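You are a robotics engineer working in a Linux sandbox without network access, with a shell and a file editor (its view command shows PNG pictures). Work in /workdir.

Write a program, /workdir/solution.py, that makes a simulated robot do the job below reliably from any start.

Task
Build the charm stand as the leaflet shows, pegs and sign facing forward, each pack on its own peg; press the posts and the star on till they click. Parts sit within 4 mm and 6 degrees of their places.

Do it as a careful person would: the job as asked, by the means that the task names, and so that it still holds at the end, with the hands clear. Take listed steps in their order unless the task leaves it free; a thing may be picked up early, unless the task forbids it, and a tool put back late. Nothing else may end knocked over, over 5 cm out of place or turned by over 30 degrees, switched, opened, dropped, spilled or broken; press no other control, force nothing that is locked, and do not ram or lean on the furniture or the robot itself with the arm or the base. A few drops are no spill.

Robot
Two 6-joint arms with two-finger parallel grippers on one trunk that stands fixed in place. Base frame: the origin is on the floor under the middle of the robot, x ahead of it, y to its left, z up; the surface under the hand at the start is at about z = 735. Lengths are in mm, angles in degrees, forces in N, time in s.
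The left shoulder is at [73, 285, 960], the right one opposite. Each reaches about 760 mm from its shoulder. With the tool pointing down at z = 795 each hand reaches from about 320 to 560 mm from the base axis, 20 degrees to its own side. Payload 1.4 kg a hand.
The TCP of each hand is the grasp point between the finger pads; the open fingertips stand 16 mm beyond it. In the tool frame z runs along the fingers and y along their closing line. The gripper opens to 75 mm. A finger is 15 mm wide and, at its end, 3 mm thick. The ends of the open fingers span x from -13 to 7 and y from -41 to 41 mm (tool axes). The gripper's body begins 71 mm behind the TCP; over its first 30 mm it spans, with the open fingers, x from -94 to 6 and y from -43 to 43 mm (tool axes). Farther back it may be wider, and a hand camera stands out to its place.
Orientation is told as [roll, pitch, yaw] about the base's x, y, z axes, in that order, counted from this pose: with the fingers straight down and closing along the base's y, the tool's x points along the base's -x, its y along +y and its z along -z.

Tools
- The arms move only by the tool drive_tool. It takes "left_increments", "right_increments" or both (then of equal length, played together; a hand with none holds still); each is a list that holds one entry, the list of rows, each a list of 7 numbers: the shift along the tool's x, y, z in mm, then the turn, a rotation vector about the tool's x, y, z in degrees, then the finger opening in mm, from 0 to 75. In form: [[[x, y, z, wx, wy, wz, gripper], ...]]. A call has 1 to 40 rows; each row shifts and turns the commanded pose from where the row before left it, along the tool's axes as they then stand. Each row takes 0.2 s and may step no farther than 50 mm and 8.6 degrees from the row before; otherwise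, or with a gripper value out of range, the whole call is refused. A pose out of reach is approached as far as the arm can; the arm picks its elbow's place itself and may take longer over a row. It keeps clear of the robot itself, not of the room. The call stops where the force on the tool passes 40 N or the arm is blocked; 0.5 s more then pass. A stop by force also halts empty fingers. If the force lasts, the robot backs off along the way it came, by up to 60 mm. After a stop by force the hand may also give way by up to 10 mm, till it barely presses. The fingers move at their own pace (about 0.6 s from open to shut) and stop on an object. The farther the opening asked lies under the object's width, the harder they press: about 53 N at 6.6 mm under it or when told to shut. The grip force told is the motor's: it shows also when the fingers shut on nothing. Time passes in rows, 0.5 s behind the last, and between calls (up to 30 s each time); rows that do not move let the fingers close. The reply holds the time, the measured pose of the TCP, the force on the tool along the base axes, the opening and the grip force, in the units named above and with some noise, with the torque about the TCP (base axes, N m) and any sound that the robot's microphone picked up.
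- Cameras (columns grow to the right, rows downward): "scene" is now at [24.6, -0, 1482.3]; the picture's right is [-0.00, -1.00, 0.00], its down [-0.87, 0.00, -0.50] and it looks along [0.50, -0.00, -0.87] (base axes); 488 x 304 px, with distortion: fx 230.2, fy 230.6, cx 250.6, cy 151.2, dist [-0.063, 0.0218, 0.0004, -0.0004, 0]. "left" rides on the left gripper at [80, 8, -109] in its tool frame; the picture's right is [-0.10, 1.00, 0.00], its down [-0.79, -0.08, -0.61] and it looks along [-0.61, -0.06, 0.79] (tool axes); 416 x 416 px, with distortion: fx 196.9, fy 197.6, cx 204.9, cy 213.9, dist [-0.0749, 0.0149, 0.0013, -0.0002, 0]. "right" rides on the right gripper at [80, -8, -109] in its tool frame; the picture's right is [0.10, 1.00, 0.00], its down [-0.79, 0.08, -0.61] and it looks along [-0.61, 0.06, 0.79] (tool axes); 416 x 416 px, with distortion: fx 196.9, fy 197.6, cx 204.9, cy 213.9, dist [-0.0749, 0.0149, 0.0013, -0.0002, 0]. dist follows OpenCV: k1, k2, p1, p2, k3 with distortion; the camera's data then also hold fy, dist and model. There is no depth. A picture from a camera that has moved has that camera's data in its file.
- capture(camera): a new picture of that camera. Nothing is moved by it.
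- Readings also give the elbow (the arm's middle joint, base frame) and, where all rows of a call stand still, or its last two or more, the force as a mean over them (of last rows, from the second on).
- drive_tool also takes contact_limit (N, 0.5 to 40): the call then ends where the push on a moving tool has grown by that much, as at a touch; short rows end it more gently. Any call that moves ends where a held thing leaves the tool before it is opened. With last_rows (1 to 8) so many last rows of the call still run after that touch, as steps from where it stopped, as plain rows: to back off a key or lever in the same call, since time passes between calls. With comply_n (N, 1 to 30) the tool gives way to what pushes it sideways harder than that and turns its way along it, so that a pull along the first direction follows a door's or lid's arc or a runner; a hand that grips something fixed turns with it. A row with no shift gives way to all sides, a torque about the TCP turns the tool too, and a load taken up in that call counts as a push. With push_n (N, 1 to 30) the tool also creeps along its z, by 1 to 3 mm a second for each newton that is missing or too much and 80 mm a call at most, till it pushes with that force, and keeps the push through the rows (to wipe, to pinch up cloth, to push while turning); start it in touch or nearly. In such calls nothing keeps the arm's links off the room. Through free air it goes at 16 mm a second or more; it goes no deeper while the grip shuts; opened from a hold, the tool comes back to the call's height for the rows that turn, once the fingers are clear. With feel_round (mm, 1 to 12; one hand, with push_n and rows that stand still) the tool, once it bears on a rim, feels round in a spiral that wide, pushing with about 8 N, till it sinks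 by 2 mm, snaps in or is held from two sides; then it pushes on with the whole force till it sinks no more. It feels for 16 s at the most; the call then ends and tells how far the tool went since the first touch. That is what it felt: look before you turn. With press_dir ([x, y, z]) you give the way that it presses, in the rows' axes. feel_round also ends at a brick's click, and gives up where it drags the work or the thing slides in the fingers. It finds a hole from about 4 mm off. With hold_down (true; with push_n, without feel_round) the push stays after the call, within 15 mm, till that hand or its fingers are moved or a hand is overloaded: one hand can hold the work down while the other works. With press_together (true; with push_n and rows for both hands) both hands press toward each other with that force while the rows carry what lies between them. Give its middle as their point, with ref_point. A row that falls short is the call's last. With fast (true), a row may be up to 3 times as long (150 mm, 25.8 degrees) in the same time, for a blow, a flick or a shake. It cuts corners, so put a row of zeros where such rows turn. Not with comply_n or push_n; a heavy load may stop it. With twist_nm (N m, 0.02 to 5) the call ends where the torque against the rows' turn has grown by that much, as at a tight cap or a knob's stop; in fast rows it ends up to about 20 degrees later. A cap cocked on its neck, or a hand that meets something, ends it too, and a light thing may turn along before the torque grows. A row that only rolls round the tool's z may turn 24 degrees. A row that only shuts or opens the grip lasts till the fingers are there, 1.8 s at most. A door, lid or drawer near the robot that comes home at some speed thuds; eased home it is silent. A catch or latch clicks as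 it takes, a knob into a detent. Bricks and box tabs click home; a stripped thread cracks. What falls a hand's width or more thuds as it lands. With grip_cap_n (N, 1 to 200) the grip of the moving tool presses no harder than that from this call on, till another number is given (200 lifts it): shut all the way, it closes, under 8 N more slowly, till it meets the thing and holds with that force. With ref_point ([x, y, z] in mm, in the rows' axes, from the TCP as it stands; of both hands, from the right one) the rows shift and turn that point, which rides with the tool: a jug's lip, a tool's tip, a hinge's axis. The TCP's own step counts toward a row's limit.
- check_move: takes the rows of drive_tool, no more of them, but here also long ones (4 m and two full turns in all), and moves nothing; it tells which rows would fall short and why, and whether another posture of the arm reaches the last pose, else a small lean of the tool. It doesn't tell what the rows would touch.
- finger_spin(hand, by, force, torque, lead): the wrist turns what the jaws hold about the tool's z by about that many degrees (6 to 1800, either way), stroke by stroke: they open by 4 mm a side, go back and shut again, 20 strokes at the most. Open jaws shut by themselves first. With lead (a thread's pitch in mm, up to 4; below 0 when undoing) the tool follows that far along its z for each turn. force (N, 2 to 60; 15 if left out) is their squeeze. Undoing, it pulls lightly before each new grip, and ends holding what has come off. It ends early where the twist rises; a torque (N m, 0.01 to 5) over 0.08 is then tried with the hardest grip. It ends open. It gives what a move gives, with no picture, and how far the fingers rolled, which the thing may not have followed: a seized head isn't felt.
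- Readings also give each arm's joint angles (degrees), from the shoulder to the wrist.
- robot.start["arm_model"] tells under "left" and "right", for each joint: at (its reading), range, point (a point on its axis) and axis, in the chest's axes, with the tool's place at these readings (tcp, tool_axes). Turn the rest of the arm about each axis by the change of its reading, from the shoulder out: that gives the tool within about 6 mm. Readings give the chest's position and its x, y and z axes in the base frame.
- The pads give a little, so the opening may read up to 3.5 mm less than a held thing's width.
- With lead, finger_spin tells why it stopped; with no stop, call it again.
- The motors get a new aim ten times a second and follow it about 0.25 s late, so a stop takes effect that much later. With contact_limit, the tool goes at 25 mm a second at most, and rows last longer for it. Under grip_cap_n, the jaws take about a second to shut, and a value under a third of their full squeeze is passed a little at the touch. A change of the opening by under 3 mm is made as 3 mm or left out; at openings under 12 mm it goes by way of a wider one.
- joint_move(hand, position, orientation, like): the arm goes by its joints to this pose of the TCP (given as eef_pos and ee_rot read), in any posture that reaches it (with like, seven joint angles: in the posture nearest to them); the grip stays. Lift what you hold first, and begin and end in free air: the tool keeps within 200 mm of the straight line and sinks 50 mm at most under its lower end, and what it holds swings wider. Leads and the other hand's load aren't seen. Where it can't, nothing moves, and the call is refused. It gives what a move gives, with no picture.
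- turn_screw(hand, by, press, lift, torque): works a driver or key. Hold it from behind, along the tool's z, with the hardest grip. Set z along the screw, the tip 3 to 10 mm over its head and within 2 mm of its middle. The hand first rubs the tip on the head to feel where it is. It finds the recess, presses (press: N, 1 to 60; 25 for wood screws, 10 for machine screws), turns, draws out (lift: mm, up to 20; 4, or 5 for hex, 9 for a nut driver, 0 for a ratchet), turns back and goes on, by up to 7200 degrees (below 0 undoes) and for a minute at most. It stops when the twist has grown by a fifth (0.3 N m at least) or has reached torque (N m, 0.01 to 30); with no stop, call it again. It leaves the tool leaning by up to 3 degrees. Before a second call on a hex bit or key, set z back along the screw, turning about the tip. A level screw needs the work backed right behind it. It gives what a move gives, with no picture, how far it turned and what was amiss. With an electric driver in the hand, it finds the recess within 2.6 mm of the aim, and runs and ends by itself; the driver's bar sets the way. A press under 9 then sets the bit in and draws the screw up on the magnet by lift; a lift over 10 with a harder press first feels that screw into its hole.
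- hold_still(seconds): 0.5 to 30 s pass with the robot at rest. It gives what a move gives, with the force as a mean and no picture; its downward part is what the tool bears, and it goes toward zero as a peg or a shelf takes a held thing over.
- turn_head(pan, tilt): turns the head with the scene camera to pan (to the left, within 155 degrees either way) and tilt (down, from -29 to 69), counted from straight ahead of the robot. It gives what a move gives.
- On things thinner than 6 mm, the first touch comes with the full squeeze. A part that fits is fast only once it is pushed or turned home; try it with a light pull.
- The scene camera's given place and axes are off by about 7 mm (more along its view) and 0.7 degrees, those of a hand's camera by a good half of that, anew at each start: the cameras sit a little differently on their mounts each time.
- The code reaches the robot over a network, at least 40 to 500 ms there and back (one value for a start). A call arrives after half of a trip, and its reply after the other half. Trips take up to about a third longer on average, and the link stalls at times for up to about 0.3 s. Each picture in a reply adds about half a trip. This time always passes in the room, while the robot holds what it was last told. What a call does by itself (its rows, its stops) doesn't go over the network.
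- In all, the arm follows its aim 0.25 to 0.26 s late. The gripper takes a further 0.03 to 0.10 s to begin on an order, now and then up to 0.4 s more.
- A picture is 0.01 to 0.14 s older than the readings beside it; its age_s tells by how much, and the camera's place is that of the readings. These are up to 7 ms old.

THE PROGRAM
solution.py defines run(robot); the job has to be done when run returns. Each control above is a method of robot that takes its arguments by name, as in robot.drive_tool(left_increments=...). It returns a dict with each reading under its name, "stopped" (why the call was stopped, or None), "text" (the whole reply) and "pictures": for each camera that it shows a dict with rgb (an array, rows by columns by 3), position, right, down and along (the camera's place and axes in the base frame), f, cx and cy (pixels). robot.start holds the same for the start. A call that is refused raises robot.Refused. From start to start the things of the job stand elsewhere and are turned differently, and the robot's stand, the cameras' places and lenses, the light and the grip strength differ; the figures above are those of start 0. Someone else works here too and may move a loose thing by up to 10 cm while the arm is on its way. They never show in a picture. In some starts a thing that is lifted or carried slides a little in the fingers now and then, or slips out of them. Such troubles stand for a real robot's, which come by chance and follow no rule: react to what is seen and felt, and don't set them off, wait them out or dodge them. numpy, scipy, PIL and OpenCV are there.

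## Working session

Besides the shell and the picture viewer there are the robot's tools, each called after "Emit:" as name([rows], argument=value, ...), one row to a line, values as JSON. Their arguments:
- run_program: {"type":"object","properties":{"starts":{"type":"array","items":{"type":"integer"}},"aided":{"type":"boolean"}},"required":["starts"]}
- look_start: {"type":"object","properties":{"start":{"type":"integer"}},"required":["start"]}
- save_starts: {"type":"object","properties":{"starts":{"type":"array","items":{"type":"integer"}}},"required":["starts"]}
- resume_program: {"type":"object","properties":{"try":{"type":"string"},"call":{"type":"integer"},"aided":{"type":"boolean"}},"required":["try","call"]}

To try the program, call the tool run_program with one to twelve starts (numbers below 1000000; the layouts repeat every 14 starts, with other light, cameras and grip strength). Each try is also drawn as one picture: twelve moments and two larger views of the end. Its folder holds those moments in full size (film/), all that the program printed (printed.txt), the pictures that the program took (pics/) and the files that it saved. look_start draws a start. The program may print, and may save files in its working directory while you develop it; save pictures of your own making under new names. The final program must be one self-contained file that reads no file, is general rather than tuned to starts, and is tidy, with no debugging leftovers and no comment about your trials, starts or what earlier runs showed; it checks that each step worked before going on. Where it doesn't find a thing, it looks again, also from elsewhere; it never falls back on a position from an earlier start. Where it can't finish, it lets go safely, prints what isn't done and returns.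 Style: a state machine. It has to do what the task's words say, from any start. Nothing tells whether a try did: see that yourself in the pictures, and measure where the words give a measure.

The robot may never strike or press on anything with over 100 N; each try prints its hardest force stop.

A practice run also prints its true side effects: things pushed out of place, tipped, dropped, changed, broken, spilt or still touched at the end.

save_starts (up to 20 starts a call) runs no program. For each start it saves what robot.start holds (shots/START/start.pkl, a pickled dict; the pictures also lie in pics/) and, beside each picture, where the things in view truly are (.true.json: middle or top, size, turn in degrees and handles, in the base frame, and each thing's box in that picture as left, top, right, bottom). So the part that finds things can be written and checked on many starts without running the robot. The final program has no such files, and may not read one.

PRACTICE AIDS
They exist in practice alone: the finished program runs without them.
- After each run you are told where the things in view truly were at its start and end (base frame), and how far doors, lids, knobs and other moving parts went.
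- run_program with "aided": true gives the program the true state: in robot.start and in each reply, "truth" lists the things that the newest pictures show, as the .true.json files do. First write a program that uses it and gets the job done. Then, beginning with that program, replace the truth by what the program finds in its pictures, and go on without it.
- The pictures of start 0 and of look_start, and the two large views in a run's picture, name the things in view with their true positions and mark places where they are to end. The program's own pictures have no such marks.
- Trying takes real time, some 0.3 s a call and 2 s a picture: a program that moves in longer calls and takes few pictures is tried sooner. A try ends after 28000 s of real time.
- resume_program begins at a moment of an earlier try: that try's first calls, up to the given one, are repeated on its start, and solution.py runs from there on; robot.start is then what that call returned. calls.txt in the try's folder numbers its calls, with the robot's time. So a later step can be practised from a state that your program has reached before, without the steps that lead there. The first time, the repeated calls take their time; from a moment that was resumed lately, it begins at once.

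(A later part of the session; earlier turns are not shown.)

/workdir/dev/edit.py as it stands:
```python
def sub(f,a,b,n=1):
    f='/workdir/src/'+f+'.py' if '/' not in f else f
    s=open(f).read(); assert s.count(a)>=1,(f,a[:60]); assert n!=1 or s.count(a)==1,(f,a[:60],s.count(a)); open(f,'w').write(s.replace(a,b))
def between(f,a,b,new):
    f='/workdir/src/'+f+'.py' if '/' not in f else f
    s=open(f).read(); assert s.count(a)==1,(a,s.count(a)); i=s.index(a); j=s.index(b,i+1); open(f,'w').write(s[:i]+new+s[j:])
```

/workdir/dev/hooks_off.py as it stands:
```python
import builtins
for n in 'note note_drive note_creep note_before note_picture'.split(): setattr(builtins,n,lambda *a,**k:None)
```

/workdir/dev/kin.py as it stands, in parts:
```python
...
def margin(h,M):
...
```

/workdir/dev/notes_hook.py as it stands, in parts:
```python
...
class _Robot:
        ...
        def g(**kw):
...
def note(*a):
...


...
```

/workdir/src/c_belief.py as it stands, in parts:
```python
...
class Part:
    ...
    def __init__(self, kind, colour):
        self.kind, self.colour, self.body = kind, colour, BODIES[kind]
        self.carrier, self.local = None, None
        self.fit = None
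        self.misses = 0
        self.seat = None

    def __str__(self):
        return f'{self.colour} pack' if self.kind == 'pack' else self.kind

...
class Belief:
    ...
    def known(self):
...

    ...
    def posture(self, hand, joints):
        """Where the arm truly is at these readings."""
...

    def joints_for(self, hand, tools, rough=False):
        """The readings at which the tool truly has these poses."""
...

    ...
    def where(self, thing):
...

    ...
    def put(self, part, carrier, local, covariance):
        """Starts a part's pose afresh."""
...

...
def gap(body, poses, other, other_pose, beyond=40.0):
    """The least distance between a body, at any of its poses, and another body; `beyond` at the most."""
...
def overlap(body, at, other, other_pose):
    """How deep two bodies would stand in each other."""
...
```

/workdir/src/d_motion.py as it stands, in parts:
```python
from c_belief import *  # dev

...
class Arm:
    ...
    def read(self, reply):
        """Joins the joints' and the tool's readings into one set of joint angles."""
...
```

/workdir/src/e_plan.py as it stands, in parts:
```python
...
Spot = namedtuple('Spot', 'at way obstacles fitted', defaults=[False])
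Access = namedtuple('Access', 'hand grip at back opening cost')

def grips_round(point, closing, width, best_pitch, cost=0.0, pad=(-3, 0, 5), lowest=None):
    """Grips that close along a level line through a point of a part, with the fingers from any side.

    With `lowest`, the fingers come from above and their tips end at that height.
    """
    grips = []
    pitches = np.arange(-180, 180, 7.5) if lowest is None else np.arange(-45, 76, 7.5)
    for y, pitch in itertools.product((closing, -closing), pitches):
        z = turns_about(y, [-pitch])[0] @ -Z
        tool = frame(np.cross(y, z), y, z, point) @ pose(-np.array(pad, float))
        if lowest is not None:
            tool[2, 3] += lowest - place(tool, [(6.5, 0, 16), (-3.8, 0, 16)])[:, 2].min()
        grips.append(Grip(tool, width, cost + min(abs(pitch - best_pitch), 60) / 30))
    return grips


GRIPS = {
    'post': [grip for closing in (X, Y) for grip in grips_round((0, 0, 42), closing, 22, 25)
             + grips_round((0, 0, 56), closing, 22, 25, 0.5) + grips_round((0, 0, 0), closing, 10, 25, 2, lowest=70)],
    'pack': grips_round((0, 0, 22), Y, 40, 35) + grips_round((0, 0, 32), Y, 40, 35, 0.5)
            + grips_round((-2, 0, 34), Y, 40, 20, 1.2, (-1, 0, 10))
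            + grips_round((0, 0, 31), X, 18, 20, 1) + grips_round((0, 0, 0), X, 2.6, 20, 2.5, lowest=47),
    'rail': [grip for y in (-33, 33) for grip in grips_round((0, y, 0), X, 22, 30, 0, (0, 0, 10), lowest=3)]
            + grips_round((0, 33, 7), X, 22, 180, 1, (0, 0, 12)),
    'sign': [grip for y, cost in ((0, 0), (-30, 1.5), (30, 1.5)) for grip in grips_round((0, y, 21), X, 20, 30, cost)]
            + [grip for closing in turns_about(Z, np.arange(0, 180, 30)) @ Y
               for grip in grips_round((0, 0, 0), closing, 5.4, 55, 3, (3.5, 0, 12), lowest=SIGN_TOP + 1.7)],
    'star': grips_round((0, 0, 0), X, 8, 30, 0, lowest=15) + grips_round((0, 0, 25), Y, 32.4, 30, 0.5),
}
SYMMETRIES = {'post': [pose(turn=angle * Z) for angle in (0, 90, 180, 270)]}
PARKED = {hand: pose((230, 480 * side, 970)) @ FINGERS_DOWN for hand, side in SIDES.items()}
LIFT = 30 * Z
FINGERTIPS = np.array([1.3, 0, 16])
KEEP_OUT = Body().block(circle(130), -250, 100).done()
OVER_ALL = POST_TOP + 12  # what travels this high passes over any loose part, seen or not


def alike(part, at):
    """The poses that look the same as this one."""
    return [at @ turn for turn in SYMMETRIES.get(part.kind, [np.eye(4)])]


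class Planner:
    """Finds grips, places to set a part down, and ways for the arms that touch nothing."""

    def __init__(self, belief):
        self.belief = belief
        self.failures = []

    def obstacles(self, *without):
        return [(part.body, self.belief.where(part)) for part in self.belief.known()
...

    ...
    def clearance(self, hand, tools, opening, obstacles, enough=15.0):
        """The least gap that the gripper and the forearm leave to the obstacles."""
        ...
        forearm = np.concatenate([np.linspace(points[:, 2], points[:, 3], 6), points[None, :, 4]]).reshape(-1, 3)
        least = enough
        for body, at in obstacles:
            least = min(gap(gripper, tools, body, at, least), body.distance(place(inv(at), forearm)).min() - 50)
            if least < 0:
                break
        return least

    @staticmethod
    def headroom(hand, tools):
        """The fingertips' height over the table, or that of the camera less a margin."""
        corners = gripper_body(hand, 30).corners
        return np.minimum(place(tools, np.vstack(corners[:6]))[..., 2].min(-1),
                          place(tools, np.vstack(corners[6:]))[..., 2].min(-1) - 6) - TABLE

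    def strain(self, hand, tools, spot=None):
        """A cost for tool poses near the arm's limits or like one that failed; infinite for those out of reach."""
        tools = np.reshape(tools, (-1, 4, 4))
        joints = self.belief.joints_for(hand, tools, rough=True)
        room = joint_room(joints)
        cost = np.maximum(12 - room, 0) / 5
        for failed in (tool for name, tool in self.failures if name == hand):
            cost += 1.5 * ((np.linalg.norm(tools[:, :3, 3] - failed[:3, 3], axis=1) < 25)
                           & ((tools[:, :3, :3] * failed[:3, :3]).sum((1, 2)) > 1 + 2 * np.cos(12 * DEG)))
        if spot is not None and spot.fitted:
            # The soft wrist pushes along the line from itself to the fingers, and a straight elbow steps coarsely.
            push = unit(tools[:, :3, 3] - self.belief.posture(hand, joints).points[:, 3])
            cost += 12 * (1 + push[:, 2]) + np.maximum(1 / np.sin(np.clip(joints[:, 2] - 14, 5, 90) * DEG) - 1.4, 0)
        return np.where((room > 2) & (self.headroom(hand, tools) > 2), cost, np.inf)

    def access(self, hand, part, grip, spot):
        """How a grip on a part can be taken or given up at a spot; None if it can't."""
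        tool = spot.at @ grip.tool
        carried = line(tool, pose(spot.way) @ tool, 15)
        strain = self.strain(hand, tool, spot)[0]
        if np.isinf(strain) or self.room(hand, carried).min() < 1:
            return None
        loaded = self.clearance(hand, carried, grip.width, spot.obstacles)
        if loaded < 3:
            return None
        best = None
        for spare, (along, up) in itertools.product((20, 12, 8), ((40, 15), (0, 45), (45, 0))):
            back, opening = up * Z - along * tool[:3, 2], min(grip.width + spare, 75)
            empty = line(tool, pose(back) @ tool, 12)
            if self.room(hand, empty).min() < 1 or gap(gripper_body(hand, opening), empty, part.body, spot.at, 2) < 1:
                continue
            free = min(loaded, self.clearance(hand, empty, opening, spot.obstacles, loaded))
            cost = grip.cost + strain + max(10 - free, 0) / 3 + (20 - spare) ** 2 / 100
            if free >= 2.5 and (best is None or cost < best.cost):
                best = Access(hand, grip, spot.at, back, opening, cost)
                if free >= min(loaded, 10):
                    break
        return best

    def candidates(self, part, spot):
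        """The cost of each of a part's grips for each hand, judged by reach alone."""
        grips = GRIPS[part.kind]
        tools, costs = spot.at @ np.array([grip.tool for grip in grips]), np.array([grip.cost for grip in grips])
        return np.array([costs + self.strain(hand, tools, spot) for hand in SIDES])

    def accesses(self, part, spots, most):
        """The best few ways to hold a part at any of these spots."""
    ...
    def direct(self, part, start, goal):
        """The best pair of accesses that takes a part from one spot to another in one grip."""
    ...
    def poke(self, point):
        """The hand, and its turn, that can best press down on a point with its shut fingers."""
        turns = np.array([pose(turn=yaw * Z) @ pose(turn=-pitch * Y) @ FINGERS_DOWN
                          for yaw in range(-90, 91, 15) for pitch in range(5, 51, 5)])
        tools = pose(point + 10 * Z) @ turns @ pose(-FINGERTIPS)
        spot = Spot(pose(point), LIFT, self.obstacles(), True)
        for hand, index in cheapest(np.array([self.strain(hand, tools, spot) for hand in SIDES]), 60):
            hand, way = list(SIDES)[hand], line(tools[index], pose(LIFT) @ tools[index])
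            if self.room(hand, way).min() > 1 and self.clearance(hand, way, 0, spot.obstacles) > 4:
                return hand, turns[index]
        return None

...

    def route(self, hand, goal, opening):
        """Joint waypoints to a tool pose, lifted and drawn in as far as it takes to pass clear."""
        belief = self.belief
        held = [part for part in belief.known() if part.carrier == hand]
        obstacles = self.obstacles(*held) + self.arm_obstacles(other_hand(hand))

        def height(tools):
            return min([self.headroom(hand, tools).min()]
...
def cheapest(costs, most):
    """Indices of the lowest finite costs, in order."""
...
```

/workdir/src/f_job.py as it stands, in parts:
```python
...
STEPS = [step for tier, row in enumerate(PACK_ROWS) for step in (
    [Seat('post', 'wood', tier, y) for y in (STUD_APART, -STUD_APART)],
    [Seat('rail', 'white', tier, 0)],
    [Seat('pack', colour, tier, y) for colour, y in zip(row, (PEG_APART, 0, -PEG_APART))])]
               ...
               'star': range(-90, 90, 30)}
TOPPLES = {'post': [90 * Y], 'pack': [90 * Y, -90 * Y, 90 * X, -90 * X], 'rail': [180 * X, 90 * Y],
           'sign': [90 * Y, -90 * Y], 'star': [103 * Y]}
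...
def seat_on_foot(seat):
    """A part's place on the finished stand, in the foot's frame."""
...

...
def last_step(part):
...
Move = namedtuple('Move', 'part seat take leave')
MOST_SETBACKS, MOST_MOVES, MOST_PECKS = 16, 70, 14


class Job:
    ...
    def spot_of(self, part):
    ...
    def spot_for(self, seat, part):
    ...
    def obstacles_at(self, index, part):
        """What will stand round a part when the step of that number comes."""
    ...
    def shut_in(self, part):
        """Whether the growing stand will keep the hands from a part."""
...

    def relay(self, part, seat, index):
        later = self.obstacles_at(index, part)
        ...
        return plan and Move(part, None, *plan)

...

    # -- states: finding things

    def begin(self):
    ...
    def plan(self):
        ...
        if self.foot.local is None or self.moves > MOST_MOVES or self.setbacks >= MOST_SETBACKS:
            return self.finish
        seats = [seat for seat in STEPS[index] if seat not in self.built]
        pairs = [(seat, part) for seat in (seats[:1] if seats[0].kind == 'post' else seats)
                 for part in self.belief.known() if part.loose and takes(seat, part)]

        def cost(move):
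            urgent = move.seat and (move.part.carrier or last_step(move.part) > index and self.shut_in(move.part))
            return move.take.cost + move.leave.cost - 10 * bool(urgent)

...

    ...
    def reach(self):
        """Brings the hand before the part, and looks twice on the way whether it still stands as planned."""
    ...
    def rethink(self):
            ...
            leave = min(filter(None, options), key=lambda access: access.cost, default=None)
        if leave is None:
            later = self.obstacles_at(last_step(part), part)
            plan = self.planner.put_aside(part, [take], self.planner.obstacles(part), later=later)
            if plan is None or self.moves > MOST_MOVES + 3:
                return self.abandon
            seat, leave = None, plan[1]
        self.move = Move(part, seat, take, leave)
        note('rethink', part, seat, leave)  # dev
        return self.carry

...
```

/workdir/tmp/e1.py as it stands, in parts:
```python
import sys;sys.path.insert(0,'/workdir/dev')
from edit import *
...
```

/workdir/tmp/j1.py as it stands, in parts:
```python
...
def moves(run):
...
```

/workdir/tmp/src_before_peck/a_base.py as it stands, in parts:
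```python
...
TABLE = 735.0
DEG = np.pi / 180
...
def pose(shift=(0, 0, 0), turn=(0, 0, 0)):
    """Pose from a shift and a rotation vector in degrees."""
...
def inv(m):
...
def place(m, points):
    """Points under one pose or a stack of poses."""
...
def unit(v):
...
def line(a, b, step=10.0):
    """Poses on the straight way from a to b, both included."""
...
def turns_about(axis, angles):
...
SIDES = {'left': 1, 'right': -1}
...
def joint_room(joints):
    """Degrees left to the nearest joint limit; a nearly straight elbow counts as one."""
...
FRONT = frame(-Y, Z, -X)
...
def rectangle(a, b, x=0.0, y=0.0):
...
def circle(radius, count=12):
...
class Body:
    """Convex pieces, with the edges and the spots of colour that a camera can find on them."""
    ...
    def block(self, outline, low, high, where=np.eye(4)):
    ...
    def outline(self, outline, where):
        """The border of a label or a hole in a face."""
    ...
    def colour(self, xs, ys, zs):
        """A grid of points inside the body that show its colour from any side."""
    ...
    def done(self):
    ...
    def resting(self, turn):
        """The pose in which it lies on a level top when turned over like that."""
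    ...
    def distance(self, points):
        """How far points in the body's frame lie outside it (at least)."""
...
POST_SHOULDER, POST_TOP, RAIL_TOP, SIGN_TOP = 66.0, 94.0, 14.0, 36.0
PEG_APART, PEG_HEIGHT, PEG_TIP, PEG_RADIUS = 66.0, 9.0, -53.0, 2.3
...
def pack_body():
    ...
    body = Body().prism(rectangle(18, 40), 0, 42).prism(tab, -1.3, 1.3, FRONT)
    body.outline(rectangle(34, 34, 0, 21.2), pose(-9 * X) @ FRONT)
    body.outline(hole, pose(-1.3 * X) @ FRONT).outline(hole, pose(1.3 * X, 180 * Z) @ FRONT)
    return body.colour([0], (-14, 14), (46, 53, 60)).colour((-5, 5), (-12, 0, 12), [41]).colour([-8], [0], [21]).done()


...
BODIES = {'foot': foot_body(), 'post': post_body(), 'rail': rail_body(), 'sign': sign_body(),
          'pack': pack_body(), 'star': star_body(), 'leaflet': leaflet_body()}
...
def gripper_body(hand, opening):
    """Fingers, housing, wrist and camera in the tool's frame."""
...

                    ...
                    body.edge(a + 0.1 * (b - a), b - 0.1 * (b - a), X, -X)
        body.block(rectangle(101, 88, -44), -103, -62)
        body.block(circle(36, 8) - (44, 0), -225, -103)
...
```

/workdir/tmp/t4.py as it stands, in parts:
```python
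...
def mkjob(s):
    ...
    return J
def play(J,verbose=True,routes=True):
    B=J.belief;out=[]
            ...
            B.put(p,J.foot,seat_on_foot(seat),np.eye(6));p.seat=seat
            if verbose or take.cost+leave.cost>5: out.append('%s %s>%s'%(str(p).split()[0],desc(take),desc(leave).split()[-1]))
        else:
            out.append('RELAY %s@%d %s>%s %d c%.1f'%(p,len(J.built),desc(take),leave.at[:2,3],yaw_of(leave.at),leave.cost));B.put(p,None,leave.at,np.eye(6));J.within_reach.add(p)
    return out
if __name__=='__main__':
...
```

View /workdir/tmp/a.png

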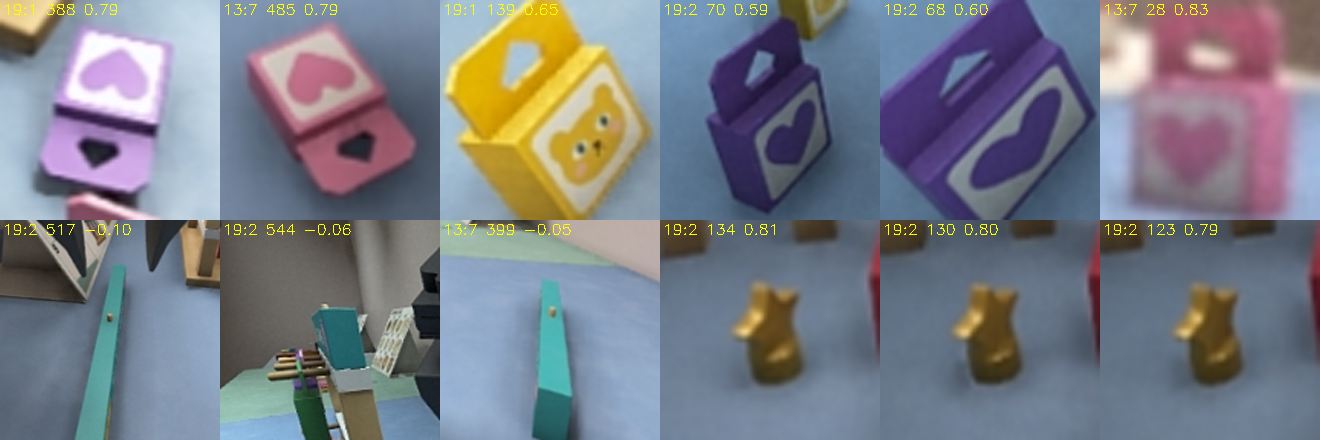

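```bash
cd /workdir && cat > tmp/e2.py <<'EOF'
import sys;sys.path.insert(0,'/workdir/dev')
from edit import *
E='e_plan'
between(E,"GRIPS = {\n","PARKED = ",'''GRIPS = {
    'post': [grip for closing in (X, Y) for grip in grips_round((0, 0, 42), closing, 22, 25)
             + grips_round((0, 0, 56), closing, 22, 25, 0.5) + grips_round((0, 0, 0), closing, 10, 25, 2, lowest=70)
             + grips_round((0, 0, 54), closing, 22, 25, 1.5, (0, 0, 11))],
    'pack': grips_round((0, 0, 22), Y, 40, 35) + grips_round((0, 0, 32), Y, 40, 35, 0.5)
            + grips_round((-3, 0, 35), Y, 40, 20, 1.2, (0, 0, 11))
            + grips_round((0, 0, 31), X, 18, 20, 1) + grips_round((0, 0, 0), X, 2.6, 20, 2.5, lowest=47),
    'rail': [grip for y in (-33, 33) for grip in grips_round((0, y, 0), X, 22, 30, 0, (0, 0, 10), lowest=3)]
            + grips_round((0, 33, 7), X, 22, 180, 1, (0, 0, 13)) + grips_round((-5, 33, 7), Z, 14, 0, 3, (0, 0, 8))
            + grips_round((-24, 0, PEG_HEIGHT), Y, 4.6, 45, 4, (1.3, 0, 17)),
    'sign': [grip for y, cost in ((0, 0), (-30, 1.5), (30, 1.5)) for grip in grips_round((0, y, 21), X, 20, 30, cost)]
            + [grip for closing in turns_about(Z, np.arange(0, 180, 30)) @ Y
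               for grip in grips_round((0, 0, 0), closing, 5.4, 55, 3, (3.5, 0, 12), lowest=SIGN_TOP + 1.7)]
            + [grip for y in (-25, 25) for grip in grips_round((0, y, 18), Z, 36, 0, 1, (0, 0, 11))],
    'star': grips_round((0, 0, 0), X, 8, 30, 0, lowest=15) + grips_round((0, 0, 25), Y, 32.4, 30, 0.5)
            + grips_round((0, 0, 6), Y, 20, 30, 2, (1, 0, 13)),
}
TOPPLES = {'post': [90 * Y], 'pack': [90 * Y, 90 * X], 'rail': [180 * X, 90 * Y], 'sign': [90 * Y, -90 * Y], 'star': [103 * Y]}
SYMMETRIES = {'post': (0, 90, 180, 270), 'pack': (0, 180), 'star': (0, 180)}
MOVE_COST = 4.0
''')
sub(E,'''    """Grips that close along a level line through a point of a part, with the fingers from any side.''','''    """Grips that close along a line through a point of a part, with the fingers from any side.''')
sub(E,"z = turns_about(y, [-pitch])[0] @ -Z","z = turns_about(y, [-pitch])[0] @ (X if y[2] else -Z)")
between(E,"def alike(","class Planner",'''def alike(part, at):
    """The poses that look the same as this one. A pack or star keeps its front as long as that is known."""
    angles = SYMMETRIES.get(part.kind, [0]) if part.kind == 'post' or part.fallen else [0]
    return [at @ pose(turn=angle * Z) for angle in angles]


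''')
between(E,"    @staticmethod\n    def headroom","    def access(",'''    @staticmethod
    def headroom(hand, tools):
        """The fingertips' height over the table, or that of the housing and the camera less a margin."""
        corners = gripper_body(hand, 30).corners
        fingers, rest = ((tools[..., 2, :3] @ np.vstack(some).T).min(-1) for some in (corners[:6], corners[6:]))
        return np.minimum(fingers, rest - 5) + tools[..., 2, 3] - TABLE

    def strain(self, hand, tools, fitted=False):
        """A cost for tool poses near the arm's limits or like one that failed; infinite for those out of reach."""
        tools = np.reshape(tools, (-1, 4, 4))
        costs, clear = np.full(len(tools), np.inf), self.headroom(hand, tools) > 2
        if not clear.any():
            return costs
        tools = tools[clear]
        joints = self.belief.joints_for(hand, tools, rough=True)
        room = joint_room(joints)
        cost = np.maximum(12 - room, 0) / 5
        for failed in (tool for name, tool in self.failures if name == hand):
            cost += 1.5 * ((np.linalg.norm(tools[:, :3, 3] - failed[:3, 3], axis=1) < 25)
                           & ((tools[:, :3, :3] * failed[:3, :3]).sum((1, 2)) > 1 + 2 * np.cos(12 * DEG)))
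        if fitted:
            # The soft wrist pushes along the line from itself to the fingers, and a straight elbow steps coarsely.
            push = unit(tools[:, :3, 3] - self.belief.posture(hand, joints).points[:, 3])
            cost += 12 * (1 + push[:, 2]) + np.maximum(1 / np.sin(np.clip(joints[:, 2] - 14, 5, 90) * DEG) - 1.4, 0)
        costs[clear] = np.where(room > 2, cost, np.inf)
        return costs

''')
sub(E,"self.strain(hand, tool, spot)[0]","self.strain(hand, tool, spot.fitted)[0]")
sub(E,"self.strain(hand, tools, spot) for hand in SIDES])\n","self.strain(hand, tools, spot.fitted) for hand in SIDES])\n")
between(E,"        spot = Spot(pose(point), LIFT","    def route(",'''        for hand, index in cheapest(np.array([self.strain(hand, tools, True) for hand in SIDES]), 60):
            hand, way = list(SIDES)[hand], line(tools[index], pose(LIFT) @ tools[index])
            if self.room(hand, way).min() > 1 and self.clearance(hand, way, 0, self.obstacles()) > 4:
                return hand, turns[index]
        return None

    def free_places(self, part, obstacles):
        """Poses on the bare table, with a cost for being crowded or far off. Only a fallen part may lie on its side."""
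        body, near = part.body, self.belief.where(part)[:3, 3]
        rests = [pose(turn=yaw * Z) for yaw in (range(0, 360, 20) if part.fallen or part.kind == 'post' else range(-60, 61, 20))]
        if part.fallen and part.kind != 'star':
            rests += [pose(turn=yaw * Z) @ body.resting(turn) for turn in TOPPLES[part.kind] for yaw in range(0, 360, 30)]
        step = 30 if body.radius > 100 else 45
        places = np.array([pose((x, y, TABLE)) @ rest for x in range(240, 620, step) for y in range(-495, 496, step)
                           for rest in rests])
        points = place(places, body.rims[::len(body.rims) // 50])
        room = np.full(len(places), 60.0)
        for other, at in obstacles:
            close = other.distance(place(inv(at) @ places, body.centre)) < body.radius + 60
            if close.any():
                room[close] = np.minimum(room[close], other.distance(place(inv(at), points[close])).min(1))
        cost = (60 - room) / 25 + np.linalg.norm(places[:, :3, 3] - near, axis=1) / 200
        return places[room > 18], cost[room > 18]

    def relay(self, part, start, goal, later, held=None):
        """The first move on the cheapest way to a goal that sets the part down on the table in between.

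        Returns its two accesses and the whole way's cost. `later` is what will stand about when the part
        is taken again, and `held` the access by which it is in the hand already. Every hold is first judged
        by reach alone; those on the cheapest way are then checked in full, till that way stands.
        """
        places, crowding = self.free_places(part, [*start.obstacles, *later])
        if not len(places):
            return None
        holds = [(hand, grip) for hand in SIDES for grip in GRIPS[part.kind]] + [held[:2]] * bool(held)
        ends = [start] + [goal._replace(at=at) for at in alike(part, goal.at)] if goal else [start]
        spots = ends + [Spot(at, LIFT, among) for among in (start.obstacles, later) for at in places]
        table = np.array([grip.cost + self.strain(hand, places @ grip.tool) for hand, grip in holds], np.float32).T
        costs = np.vstack([np.resize(self.candidates(part, spot), len(holds)) for spot in ends]
                          + [table + crowding[:, None], table], dtype=np.float32)
        checked = {}
        if held:
            costs[:len(ends), -1] = costs[-len(places):, -1] = costs[0] = np.inf
            costs[0, -1], checked[0, len(holds) - 1] = 0, held
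        best, least = None, np.inf
        for attempt in range(250):
            way = cheapest_way(costs, len(ends))
            if way is None or least < sum(costs[link] for link in way) + MOVE_COST * (len(way) // 2) + attempt / 25:
                break
            for spot, hold in way:
                if (spot, hold) not in checked:
                    access = checked[spot, hold] = self.access(holds[hold][0], part, holds[hold][1], spots[spot])
                    if not access:
                        costs[:, hold] += 0.2
                        costs[spot] += 0.2 * (spot >= len(ends))
                    costs[spot, hold] += access.cost - holds[hold][1].cost - access.strain if access else np.inf
                if not checked[spot, hold]:
                    break
            total = sum(costs[link] for link in way) + MOVE_COST * (len(way) // 2)
            if total < least:
                best, least = (checked[way[0]], checked[way[1]], total - MOVE_COST), total
        return best

''')
sub(E,"Access = namedtuple('Access', 'hand grip at back opening cost')","Access = namedtuple('Access', 'hand grip at back opening cost strain')")
sub(E,"Access(hand, grip, spot.at, back, opening, cost)","Access(hand, grip, spot.at, back, opening, cost, strain)")
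s=open('/workdir/src/e_plan.py').read().rstrip()+'''


def cheapest_way(costs, ends):
    """The cheapest chain of (spot, hold) from the start over places on the table to a goal, or None.

    The rows of `costs` are the start and the goals (`ends` in all), the places to put down at, and the same to take from.
    """
    puts, takes = np.split(costs[ends:], 2)
    onward = costs[1:ends].min(0) if ends > 1 else np.zeros(costs.shape[1], costs.dtype)
    stages, best, least = [], None, np.inf
    while len(stages) < 4 and least > (len(stages) + 1) * (MOVE_COST + 2):
        again = takes + onward
        down = puts + again.min(1, keepdims=True) + MOVE_COST
        stages.insert(0, (down, again))
        onward = down.min(0)
        if (costs[0] + onward).min() < least:
            best, least = ((costs[0] + onward).argmin(), list(stages)), (costs[0] + onward).min()
    if best is None:
        return None
    way = [(0, best[0])]
    for down, again in best[1]:
        stop = down[:, way[-1][1]].argmin()
        way += [(ends + stop, way[-1][1]), (ends + len(puts) + stop, again[stop].argmin())]
    return way + [(1 + costs[1:ends, way[-1][1]].argmin(), way[-1][1])] if ends > 1 else way
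'''
open('/workdir/src/e_plan.py','w').write(s)
sub('c_belief',"        self.seat = None\n\n    def __str__","        self.seat = None\n        self.fallen = False\n\n    def __str__")
sub('a_base',"    body.outline(rectangle(34, 34, 0, 21.2), pose(-9 * X) @ FRONT)\n    body.outline(hole, pose(-1.3 * X) @ FRONT).outline(hole, pose(1.3 * X, 180 * Z) @ FRONT)\n",
"    for face in (np.eye(4), pose(turn=180 * Z)):\n        body.outline(rectangle(34, 34, 0, 21.2), face @ pose(-9 * X) @ FRONT).outline(hole, face @ pose(-1.3 * X) @ FRONT)\n")
sub('a_base',".colour([-8], [0], [21]).done()",".colour([0], [0], [21]).done()")
sub('a_base',"body.block(rectangle(101, 88, -44), -103, -62)","body.block(rectangle(101, 88, -44), -103, -69)")
F='f_job'
between(F,"TOPPLES = {","SWEEP = ","")
between(F,"    def relay(self, part, seat, index):","    # -- states: finding things",'''    def relay(self, part, index, held=None, avoiding=()):
        """A move that sets a part down where it can be taken on to its seat in the step of that number."""
        seat = next(seat for seat in STEPS[index] if takes(seat, part) and seat not in self.built)
        start, later = self.spot_of(part), self.obstacles_at(index, part)
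        for goal in [self.spot_for(seat, part)._replace(obstacles=later)] + [None] * bool(held or avoiding):
            plan = self.planner.relay(part, start, goal, [*later, *avoiding], held)
            if plan:
                return Move(part, None, *plan[:2]), plan[2]
        return None

    def rescues(self, pairs, index):
        """Moves that bring out parts of later steps while the stand is still low."""
        for part in self.belief.known():
            if part.loose and last_step(part) > index and all(part is not wanted for _, wanted in pairs) and self.shut_in(part):
                yield self.relay(part, last_step(part))

    def seatings(self, pairs, index):
        """Moves that take a part to its seat; if all of those are awkward, also moves that set one down first."""
        costs = []
        for seat, part in pairs:
            plan = self.planner.direct(part, self.spot_of(part), self.spot_for(seat, part))
            if plan:
                urgent = part.carrier or last_step(part) > index and self.shut_in(part)
                costs.append(plan[0].cost + plan[1].cost - 10 * bool(urgent))
                yield Move(part, seat, *plan), costs[-1]
        if min(costs, default=np.inf) > MOVE_COST + 4:
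            yield from (self.relay(part, index) for _, part in pairs)

    def clearings(self, pairs, index):
        """Moves that take away a part that stands in the way."""
        for (seat, part), other in itertools.product(pairs, self.belief.known()):
            places = [self.belief.where(part), self.goal(seat)]
            if other.loose and other is not part and any(
                    gap(part.body, at, other.body, self.belief.where(other), 120) < 120 for at in places):
                yield self.relay(other, last_step(other), avoiding=[(KEEP_OUT, pose(at[:3, 3])) for at in places])

''')
between(F,"\n        def cost(move):","        return self.finish\n\n    # -- states: one move",'''        for moves in (self.rescues, self.seatings, self.clearings):
            options = list(filter(None, moves(pairs, index)))
            if options:
                self.move = min(options, key=lambda option: option[1])[0]
                note('move', self.move.part, self.move.seat, self.move.take, self.move.leave)  # dev
                return self.reach
''')
between(F,"        if leave is None:\n","        self.move = Move(part, seat, take, leave)\n        note('rethink'",'''        if leave is None:
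            option = self.moves < MOST_MOVES + 3 and self.relay(part, last_step(part), take)
            if not option:
                return self.abandon
            seat, leave = None, option[0].leave
''')
EOF
python3 tmp/e2.py && cat > tmp/g1.py <<'EOF'
import sys;sys.path[:0]=['/workdir/src','/workdir/dev']
import hooks_off
from f_job import *
for kind,grips in GRIPS.items():
    body=BODIES[kind];rests=[np.eye(4)]+[body.resting(t) for t in TOPPLES[kind]]
    T=np.array([g.tool for g in grips])
    own=np.array([gap(gripper_body('right',g.width+8),g.tool,body,np.eye(4),3)>1 for g in grips])
    H=np.array([Planner.headroom('right',pose(TABLE*Z)@r@T) for r in rests]);ok=(H>2)&own
    print(kind,len(grips),'ok per rest',ok.sum(1))
    for i in range(len(rests)):
        for j in range(i+1,len(rests)):
            print('  ',i,j,[(grips[k].width,int(np.degrees(np.arccos(-T[k][2,2]))),round(H[i,k],1).item(),round(H[j,k],1).item()) for k in np.flatnonzero(ok[i]&ok[j])][:10])
EOF
python3 tmp/g1.py
```

```text
post 644 ok per rest [268  24]
   0 1 [(22, 52, 44.7, 4.6), (22, 59, 22.6, 4.7), (22, 59, 7.2, 3.3), (22, 52, 22.7, 3.0), (22, 45, 38.7, 2.8)]
pack 418 ok per rest [146  26  35]
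   0 1 [(40, 52, 25.7, 5.7), (40, 59, 3.6, 5.8), (40, 52, 3.7, 4.1), (40, 45, 19.7, 3.9), (40, 37, 28.7, 2.7)]
   0 2 [(18, 45, 16.5, 2.6), (18, 52, 15.7, 10.8), (18, 45, 13.6, 5.5), (18, 37, 21.8, 4.7), (2.6, 45, 47.0, 2.6), (2.6, 52, 45.9, 10.8), (2.6, 59, 23.8, 10.1), (2.6, 45, 38.0, 5.5), (2.6, 37, 47.0, 4.7)]
   1 2 []
rail 356 ok per rest [78 31 54]
   0 1 []
   0 2 [(4.6, 37, 6.6, 6.4), (4.6, 45, 6.0, 23.1), (4.6, 52, 4.4, 32.7), (4.6, 37, 6.7, 30.4), (4.6, 29, 7.3, 7.8)]
   1 2 [(4.6, 142, 2.7, 30.4), (4.6, 150, 3.3, 7.8), (4.6, 142, 2.6, 6.4), (4.6, 135, 2.0, 23.1)]
sign 684 ok per rest [248  46  46]
   0 1 [(5.4, 52, 36.6, 2.4), (5.4, 59, 14.5, 2.9), (5.4, 45, 28.7, 5.1), (5.4, 37, 37.7, 4.1)]
   0 2 [(5.4, 45, 28.7, 5.1), (5.4, 37, 37.7, 4.1), (5.4, 52, 36.6, 2.4), (5.4, 59, 14.5, 2.9)]
   1 2 []
star 226 ok per rest [56 20]
   0 1 []
```

```bash
cd /workdir && python3 - <<'EOF'
import sys;sys.path.insert(0,'/workdir/dev')
from edit import *
sub('e_plan',"'star': [103 * Y]}","\n           'star': [103 * Y, 90 * Y, 77 * X]}")
sub('e_plan',"-90 * Y], \n","-90 * Y],\n")
sub('e_plan',"""            + grips_round((0, 0, 6), Y, 20, 30, 2, (1, 0, 13)),""","""            + grips_round((0, 0, 6), Y, 20, 30, 2, (1, 0, 13)) + grips_round((0, 0, 23), X, 8, 30, 1.5, (0, 0, 10)),""")
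sub('/workdir/tmp/t4.py',"B.put(p,None,leave.at,np.eye(6));J.within_reach.add(p)","B.put(p,None,leave.at,np.eye(6));J.within_reach.add(p)\n        if until and until(J): break")
sub('/workdir/tmp/t4.py',"def play(J,verbose=True,routes=True):","def play(J,verbose=True,routes=True,until=None):")
sub('/workdir/tmp/t4.py',"take.cost+leave.cost>5:","take.cost+leave.cost>6:")
EOF
(python3 tmp/t4.py "range(0,7)" > tmp/p0.txt 2>&1 &  python3 tmp/t4.py "range(7,14)" > tmp/p1.txt 2>&1; wait); cat tmp/p0.txt tmp/p1.txt | cut -c1-700
```

```text
Traceback (most recent call last):
  File "/workdir/tmp/t4.py", line 52, in <module>
    out=play(J,'v' in sys.argv)
  File "/workdir/tmp/t4.py", line 29, in play
    while J.plan()==J.reach:
          ~~~~~~^^
  File "/workdir/src/f_job.py", line 365, in plan
    options = list(filter(None, moves(pairs, index)))
  File "/workdir/src/f_job.py", line 285, in seatings
    yield from (self.relay(part, index) for _, part in pairs)
  File "/workdir/src/f_job.py", line 285, in <genexpr>
    yield from (self.relay(part, index) for _, part in pairs)
                ~~~~~~~~~~^^^^^^^^^^^^^
  File "/workdir/src/f_job.py", line 264, in relay
    plan = self.planner.relay(part, start, goal, [*later, *avoiding], held)
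  File "/workdir/src/e_plan.py", line 212, in relay
    holds = [(hand, grip) for hand in SIDES for grip in GRIPS[part.kind]] + [held[:2]] * bool(held)
                                                                             ~~~~^^^^
TypeError: 'NoneType' object is not subscriptable
Traceback (most recent call last):
  File "/workdir/tmp/t4.py", line 52, in <module>
    out=play(J,'v' in sys.argv)
  File "/workdir/tmp/t4.py", line 29, in play
    while J.plan()==J.reach:
          ~~~~~~^^
  File "/workdir/src/f_job.py", line 365, in plan
    options = list(filter(None, moves(pairs, index)))
  File "/workdir/src/f_job.py", line 273, in rescues
    yield self.relay(part, last_step(part))
          ~~~~~~~~~~^^^^^^^^^^^^^^^^^^^^^^^
  File "/workdir/src/f_job.py", line 264, in relay
    plan = self.planner.relay(part, start, goal, [*later, *avoiding], held)
  File "/workdir/src/e_plan.py", line 212, in relay
    holds = [(hand, grip) for hand in SIDES for grip in GRIPS[part.kind]] + [held[:2]] * bool(held)
                                                                             ~~~~^^^^
TypeError: 'NoneType' object is not subscriptable
```

```bash
cd /workdir && python3 - <<'EOF'
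import sys;sys.path.insert(0,'/workdir/dev')
from edit import *
sub('e_plan',"+ [held[:2]] * bool(held)","+ ([held[:2]] if held else [])")
EOF
(python3 tmp/t4.py "range(0,7)" > tmp/p0.txt 2>&1 &  python3 tmp/t4.py "range(7,14)" > tmp/p1.txt 2>&1; wait); cat tmp/p0.txt tmp/p1.txt | cut -c1-700
```

```text
0 37s built 14 missing [] RELAY yellow pack@4 r w40 p7 y-8 c2.2>[ 285. -225.] -59 c0.9 | RELAY red pack@5 r w18 p7 y-90 c1.4>[ 510. -315.] 40 c1.4 | RELAY green pack@11 r w40 p0 y4 c1.2>[ 285. -405.] -59 c1.2 | sign l w5 p52 y-7 c3.1>c5.3
1 36s built 14 missing [] RELAY yellow pack@5 r w40 p0 y4 c1.2>[ 285. -180.] 59 c1.2 | RELAY pink pack@11 r w40 p7 y5 c0.9>[ 285. -315.] -59 c0.9
2 35s built 14 missing [] RELAY yellow pack@4 r w40 p14 y-6 c0.7>[ 285. -225.] -59 c0.7 | RELAY red pack@5 r w40 p7 y-2 c1.6>[ 375. -225.] -59 c0.9
3 27s built 14 missing [] RELAY star@0 l w8 p52 y-66 c0.8>[555. -45.] 0 c0.8 | RELAY yellow pack@5 r w40 p7 y8 c0.9>[ 285. -180.] -59 c0.9
4 32s built 14 missing [] RELAY star@0 l w32 p37 y-25 c0.8>[555.  45.] 0 c0.8 | yellow l w40 p59 y-3 c6.1>c2.5 | RELAY pink pack@11 r w40 p0 y-14 c1.2>[ 285. -270.] -59 c1.2 | sign l w5 p52 y26 c3.1>c4.5
5 25s built 14 missing [] sign l w5 p45 y-3 c3.3>c5.1
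6 18s built 14 missing [] 
7 27s built 14 missing [] RELAY star@0 l w8 p37 y-64 c0.2>[330.  45.] -40 c0.2 | RELAY red pack@5 r w40 p14 y-4 c1.0>[ 330. -135.] -59 c0.7 | post r w22 p59 y-7 c1.7>c5.4 | sign l w5 p52 y5 c3.1>c4.7
8 27s built 14 missing [] sign l w5 p45 y-5 c3.3>c5.1
9 23s built 14 missing [] sign l w5 p52 y26 c3.1>c4.5
10 33s built 14 missing [] RELAY yellow pack@5 r w40 p7 y35 c1.2>[ 285. -180.] -59 c0.9 | sign l w5 p52 y-4 c3.1>c5.3
11 39s built 14 missing [] RELAY green pack@10 r w40 p0 y26 c1.2>[ 285. -360.] -59 c1.2 | RELAY pink pack@11 r w40 p0 y14 c1.2>[ 285. -225.] -59 c1.2 | RELAY star@13 r w8 p7 y75 c0.8>[ 555. -180.] 0 c0.8
12 21s built 14 missing [] 
13 25s built 14 missing [] RELAY star@0 r w32 p45 y14 c2.0>[600. -90.] -20 c1.0 | sign l w5 p37 y11 c3.6>c4.7
```

```bash
cd /workdir && python3 - <<'EOF'
import sys;sys.path.insert(0,'/workdir/dev')
from edit import *
sub('e_plan',"MOVE_COST = 4.0","MOVE_COST = 2.5")
sub('f_job',"> MOVE_COST + 4:","> MOVE_COST + 3:")
EOF
cat > tmp/t5.py <<'EOF'
"""offline test: toppled parts"""
import sys;sys.path.insert(0,'/workdir/tmp')
from t4 import *
kinds=sys.argv[1].split(',')
for n in eval(sys.argv[2]):
    rng=np.random.default_rng(n);s=n%14;kind=kinds[n%len(kinds)]
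    J=mkjob(s);B=J.belief
    idx=rng.choice([i for i,st in enumerate(STEPS) if st[0].kind==kind])
    for st in STEPS[:idx]:
        for seat in st:
            p=next(p for p in J.parts if p.loose and takes(seat,p));B.put(p,J.foot,seat_on_foot(seat),np.eye(6));p.seat=seat
    seat=STEPS[idx][0];p=next(p for p in J.parts if p.loose and takes(seat,p))
    J.within_reach|=set(J.parts)
    for other in STEPS[idx][1:]:
        q=next(q for q in J.parts if q.loose and q is not p and takes(other,q));B.put(q,J.foot,seat_on_foot(other),np.eye(6));q.seat=other
    rests=[np.eye(4)]+[p.body.resting(t) for t in TOPPLES[kind]]
    while True:
        r=rng.integers(len(rests)) if kind in('rail','sign') else rng.integers(1,len(rests));t=rng.random()
        c=t*B.where(p)[:3,3]+(1-t)*(J.goal(seat)[:3,3]-50*X)+rng.normal(size=3)*40;yaw=rng.uniform(0,360) if p.body.radius<100 else rng.normal()*25
        at=pose((c[0],c[1],TABLE),yaw*Z)@rests[r]
        if all(gap(p.body,at,b,a)>3 for b,a in J.planner.obstacles(p)) and not any(overlap(p.body,at,b,a)>0 for b,a in J.planner.obstacles(p)): break
    B.put(p,None,at,np.eye(6));p.fallen=True;t0=time.time()
    g=min(gap(p.body,at,b,a) for b,a in J.planner.obstacles(p))
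    out=play(J,True,True,lambda J:seat in J.built)
    print(n,'OK ' if seat in J.built else 'BAD','%.0fs'%(time.time()-t0),kind,'rest',r,(c-B.where(J.foot)[:3,3])[:2],int(yaw),'gap %d'%g,' | '.join(o.replace('RELAY ','>') for o in out),flush=True)
EOF
(python3 tmp/t5.py pack "range(0,24)" > tmp/p0.txt 2>&1 &  python3 tmp/t5.py post,sign,star,rail "range(0,24)" > tmp/p1.txt 2>&1; wait); cat tmp/p0.txt tmp/p1.txt | sed 's/ pack@[0-9]*//g; s/\[[^]]*\] [-0-9]* c/ c/g'| cut -c1-260
```

```text
Still running in the background as job /tmp/bash_jobs.1000/a5f73956f9e8 (pid 5234).
```

```bash
cd /workdir && cat tmp/p0.txt tmp/p1.txt | sed 's/ pack@[0-9]*//g; s/\[[^]]*\] [-0-9]* c/ c/g'| cut -c1-230
```

```text
0 OK  19s pack rest 2 [-107. -183.] 0 gap 40 >pink r w18 p-45 y-89 c1.8> c1.8 | pink r w40 p37 y-60 c0.1>c2.0
1 OK  26s pack rest 2 [  52. -260.] 152 gap 39 >red r w18 p-14 y62 c2.8> c2.8 | >red r w18 p-45 y-120 c1.8> c1.8 | red r w40 p37 y0 c0.1>c2.0
2 OK  23s pack rest 2 [-61.  -1.] 320 gap 3 >pink r w2 p44 y50 c4.5> c4.5 | pink r w40 p37 y59 c0.1>c2.0
3 OK  15s pack rest 2 [-99. 142.] 186 gap 37 >pink l w18 p44 y-83 c3.0> c3.2 | pink r w40 p37 y120 c0.1>c2.0
4 OK  33s pack rest 2 [-139.   22.] 171 gap 40 NOROUTE pink pack left None l w2 p-37 y81 c3.6>l w2 p52 y-50 c5.3 | >pink l w2 p-37 y81 c3.6> c5.3 | pink l w40 p37 y-140 c0.2>c2.0
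5 OK  32s pack rest 2 [-109. -202.] 138 gap 22 >pink r w18 p52 y48 c3.0> c3.0 | >pink r w18 p-45 y-60 c1.9> c1.8 | pink r w40 p37 y19 c0.1>c2.0
6 OK  21s pack rest 2 [ 105. -192.] 305 gap 40 >red r w18 p44 y35 c3.0> c5.0 | red r w40 p37 y-19 c0.1>c2.0
7 OK  20s pack rest 2 [ -91. -286.] 314 gap 40 >pink r w18 p44 y44 c3.0> c3.0 | pink l w40 p37 y0 c0.1>c2.0
8 OK  13s pack rest 1 [-122. -232.] 140 gap 40 pink r w40 p-30 y140 c3.1>c2.5
9 OK  28s pack rest 2 [-103.   11.] 329 gap 33 >red l w2 p-30 y-120 c3.8> c5.1 | red l w40 p45 y-140 c2.4>c1.9
10 OK  3s pack rest 1 [ -77. -263.] 121 gap 40 pink r w40 p-37 y121 c2.3>c2.4
11 OK  20s pack rest 1 [ 82. -97.] 334 gap 18 >red r w40 p7 y-25 c3.2> c3.2 | red r w40 p-37 y-90 c2.3>c2.4
12 OK  14s pack rest 1 [ -90. -206.] 82 gap 15 >pink r w40 p14 y82 c3.2> c3.2 | pink r w40 p-37 y-90 c2.3>c2.4
13 OK  16s pack rest 2 [   2. -231.] 340 gap 40 >pink r w18 p-45 y-109 c1.8> c1.8 | pink r w40 p37 y40 c0.1>c2.0
14 OK  22s pack rest 2 [ -91. -137.] 197 gap 32 >red r w2 p-45 y107 c3.3> c3.3 | red r w40 p37 y60 c0.1>c2.0
15 OK  21s pack rest 2 [-175. -196.] 52 gap 40 >pink r w18 p-45 y-37 c1.8> c1.8 | pink r w40 p37 y-60 c0.1>c2.0
16 OK  6s pack rest 1 [  36. -169.] 250 gap 26 pink r w40 p-37 y-109 c2.5>c2.4
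17 OK  20s pack rest 2 [-116. -161.] 217 gap 40 >pink r w18 p44 y-52 c4.0> c3.0 | pink r w40 p37 y59 c0.1>c2.0
18 OK  18s pack rest 1 [ -98. -198.] 203 gap 40 >pink r w40 p-7 y23 c3.2> c3.2 | pink r w40 p-37 y-120 c2.3>c2.4
19 OK  2s pack rest 1 [ -89. -285.] 258 gap 40 pink r w40 p-37 y-101 c2.3>c2.4
20 OK  21s pack rest 1 [ -59. -202.] 97 gap 4 >pink r w40 p22 y97 c3.2> c3.2 | pink r w40 p-37 y-90 c2.3>c2.4
21 BAD 162s pack rest 1 [ 123. -214.] 114 gap 6 >rail@5 l w22 p29 y90 c0.1> c0.0 | >post@5 r w22 p22 y-7 c0.1> c0.1 | >post@5 r w22 p29 y9 c0.2> c0.2 | >purple r w40 p37 y4 c0.8> c0.1 | >green r w40 p30 y29 c0.2> c0.2 | >star@5 l 
22 OK  14s pack rest 1 [ -81. -203.] 18 gap 33 >pink r w40 p22 y18 c3.2> c3.2 | pink r w40 p-37 y-90 c2.3>c2.4
0 OK  19s post rest 1 [138. -68.] 293 gap 15 >post@7 r w22 p-7 y113 c6.5> c3.5 | post r w22 p-37 y-120 c2.4>c4.3
```

```bash
cd /workdir && kill -- -$(cat /tmp/bash_jobs.1000/a5f73956f9e8/pid); python3 - <<'EOF'
import sys;sys.path.insert(0,'/workdir/dev')
from edit import *
between('f_job',"    def clearings(self","    # -- states: finding things",'''    def clearings(self, pairs, index):
        """Moves that take away the nearest of the loose parts round a part or its seat, if those are what hinders it."""
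        belief = self.belief
        for seat, part in pairs:
            for spot in (self.spot_of(part), self.spot_for(seat, part)):
                middle = place(spot.at, part.body.centre)
                ranges = {other: other.body.distance(place(inv(belief.where(other)), middle))
                          for other in belief.known() if other.loose and other is not part}
                near = sorted((other for other in ranges if ranges[other] < KEEP_OUT), key=ranges.get)
                if near and self.planner.accesses(part, [spot._replace(obstacles=self.planner.obstacles(part, *near))], 1):
                    zone = Body().block(circle(KEEP_OUT), -250, 100).done(), pose(middle)
                    yield next(filter(None, (self.relay(other, last_step(other), avoiding=[zone]) for other in near)), None)

''')
sub('e_plan',"KEEP_OUT = Body().block(circle(130), -250, 100).done()\n","")
sub('f_job',"MOST_SETBACKS, MOST_MOVES, MOST_PECKS = 16, 70, 14\n","MOST_SETBACKS, MOST_MOVES, MOST_PECKS = 16, 70, 14\nKEEP_OUT = 130  # other parts this near may hinder a hand\n")
sub('/workdir/tmp/t5.py',"    while True:\n","    for tries in range(300):\n")
sub('/workdir/tmp/t5.py',"lambda J:seat in J.built)","lambda J:seat in J.built or J.moves>6)")
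EOF
(timeout 500 python3 tmp/t5.py post,star "range(0,14)" > tmp/p0.txt 2>&1 &  timeout 500 python3 tmp/t5.py sign,rail "range(0,14)" > tmp/p1.txt 2>&1; wait); cat tmp/p0.txt tmp/p1.txt | sed 's/ pack@[0-9]*//g; s/\[[^]]*\] [-0-9]* c/ c/g'| cut -c1-230
```

```text
0 OK  20s post rest 1 [138. -68.] 293 gap 15 >post@7 r w22 p-7 y113 c6.5> c3.5 | post r w22 p-37 y-120 c2.4>c4.3
1 BAD 2s star rest 2 [ 160. -179.] 152 gap 40 
2 BAD 21s post rest 1 [ 60. -71.] 332 gap 4 >sign@7 l w20 p29 y-83 c0.0> c0.0
3 BAD 2s star rest 2 [134. -11.] 350 gap 40 
4 OK  27s post rest 1 [ 105. -273.] 324 gap 40 >post@7 r w22 p14 y-35 c3.5> c3.5 | post r w22 p-37 y-90 c2.4>c4.5
5 BAD 1s star rest 3 [ 65. -96.] 138 gap 7 
6 OK  1s post rest 1 [ 177. -114.] 3 gap 19 post r w22 p37 y28 c1.5>c1.3
7 BAD 2s star rest 3 [ 98. -23.] 314 gap 13 
8 OK  35s post rest 1 [  76. -199.] 140 gap 4 >purple r w40 p14 y12 c2.0> c1.4 | >post@7 r w22 p-7 y-39 c4.0> c3.5 | post r w22 p-37 y-120 c2.4>c4.4
9 BAD 2s star rest 3 [148. -99.] 174 gap 40 
10 OK  22s post rest 1 [101. -81.] 297 gap 32 >post@7 r w22 p7 y-62 c3.5> c3.5 | post r w22 p-37 y-90 c2.4>c4.3
11 BAD 1s star rest 1 [ 82. -30.] 334 gap 20 
12 OK  18s post rest 1 [ 141. -146.] 82 gap 40 >post@7 r w22 p-7 y-97 c3.5> c3.5 | post r w22 p-37 y-90 c2.4>c4.3
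13 BAD 2s star rest 3 [202. -64.] 340 gap 40 
0 OK  71s sign rest 1 [144. 126.] -15 gap 40 >sign@12 r w36 p37 y74 c3.0> c2.2 | sign l w5 p-37 y0 c3.1>c5.3
1 OK  1s rail rest 1 [-98. 240.] 11 gap 11 rail l w22 p29 y-90 c0.0>c0.4
2 OK  1s sign rest 0 [ 95. 147.] 4 gap 34 sign l w20 p29 y-85 c0.0>c1.7
3 OK  32s rail rest 2 [ 85. 275.] 27 gap 8 >rail@8 l w14 p0 y-62 c3.0> c3.0 | rail l w4 p-52 y120 c4.2>c5.2
4 OK  58s sign rest 2 [136. 149.] 0 gap 13 >sign@12 l w36 p0 y89 c3.0> c3.0 | >sign@12 l w5 p-37 y90 c3.1> c3.1 | sign l w20 p29 y10 c0.0>c1.7
5 OK  8s rail rest 2 [ 53. 242.] 2 gap 8 rail l w14 p0 y-87 c3.0>c15.1
6 BAD 12s sign rest 1 [160. 158.] 4 gap 40 
7 OK  16s rail rest 2 [ 53. 235.] 8 gap 16 >rail@8 l w14 p0 y-81 c3.0> c3.0 | rail l w4 p-52 y120 c4.2>c5.3
8 OK  1s sign rest 0 [ 86. 149.] 19 gap 25 sign l w20 p52 y-70 c0.8>c3.9
9 OK  1s rail rest 2 [-105.  105.] -11 gap 30 rail l w22 p30 y-95 c0.0>c0.3
10 OK  18s sign rest 2 [139. 164.] -18 gap 13 >sign@12 l w5 p44 y-18 c5.0> c5.0 | sign r w20 p29 y90 c0.0>c1.6
11 OK  1s rail rest 1 [-151.   94.] -29 gap 26 rail l w22 p29 y-104 c0.7>c0.4
12 BAD 12s sign rest 1 [237. 304.] -30 gap 40 
13 OK  8s rail rest 2 [ 62. 269.] 9 gap 32 rail l w14 p0 y-80 c3.0>c15.3
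```

```bash
cd /workdir && python3 - <<'EOF'
import sys;sys.path.insert(0,'/workdir/dev')
from edit import *
sub('e_plan',"grips_round((0, 0, 6), Y, 20, 30, 2, (1, 0, 13)) + grips_round((0, 0, 23), X, 8, 30, 1.5, (0, 0, 10)),",
"grips_round((0, 0, 26), Y, 32.4, 30, 1.5, (1, 0, 14)) + grips_round((0, 0, 23), X, 8, 30, 1.5, (0, 0, 10))\n            + [grip for closing in (X, Y) for grip in grips_round((0, 0, 7), closing, 20, 30, 2, (1, 0, 13))],")
sub('e_plan',"if part.fallen and part.kind != 'star':","if part.fallen:")
sub('e_plan',"for turn in TOPPLES[part.kind] for yaw in range(0, 360, 30)]","for turn in TOPPLES[part.kind][:2] for yaw in range(0, 360, 30)]")
sub('e_plan',"[103 * Y, 90 * Y, 77 * X]","[103 * Y, 77 * X, 90 * Y]")
EOF
(timeout 500 python3 tmp/t5.py star "range(1,8)" > tmp/p0.txt 2>&1 &  timeout 500 python3 tmp/t5.py star "range(8,15)" > tmp/p1.txt 2>&1; wait); cat tmp/p0.txt tmp/p1.txt | sed 's/ pack@[0-9]*//g; s/\[[^]]*\] [-0-9]* c/ c/g'| cut -c1-230
```

```text
1 OK  14s star rest 2 [ 160. -179.] 152 gap 40 >star@13 r w8 p27 y62 c3.5> c3.5 | star r w8 p-39 y-90 c0.2>c2.3
2 OK  18s star rest 3 [  -2. -144.] 262 gap 12 star r w32 p-37 y-97 c2.2>c4.7
3 BAD 10s star rest 2 [134. -11.] 350 gap 40 
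4 BAD 12s star rest 3 [128.  24.] 135 gap 40 
5 BAD 13s star rest 3 [ 92. -53.] 141 gap 11 
6 BAD 10s star rest 2 [168. -32.] 3 gap 40 
7 BAD 12s star rest 3 [ 98. -23.] 314 gap 40 
8 BAD 13s star rest 1 [71. -9.] 86 gap 6 
9 BAD 15s star rest 3 [148. -99.] 174 gap 40 
10 OK  36s star rest 3 [105.   8.] 297 gap 40 >star@13 r w32 p14 y117 c6.8> c3.9 | star r w32 p-35 y-90 c2.8>c7.7
11 BAD 13s star rest 1 [ 82. -30.] 334 gap 20 
12 BAD 12s star rest 2 [146.  43.] 82 gap 40 
13 BAD 5s star rest 3 [202. -64.] 340 gap 40 
14 OK  12s star rest 1 [ -38. -160.] 197 gap 16 >star@13 r w32 p20 y17 c3.7> c3.5 | star r w32 p-35 y-120 c2.8>c7.7
```

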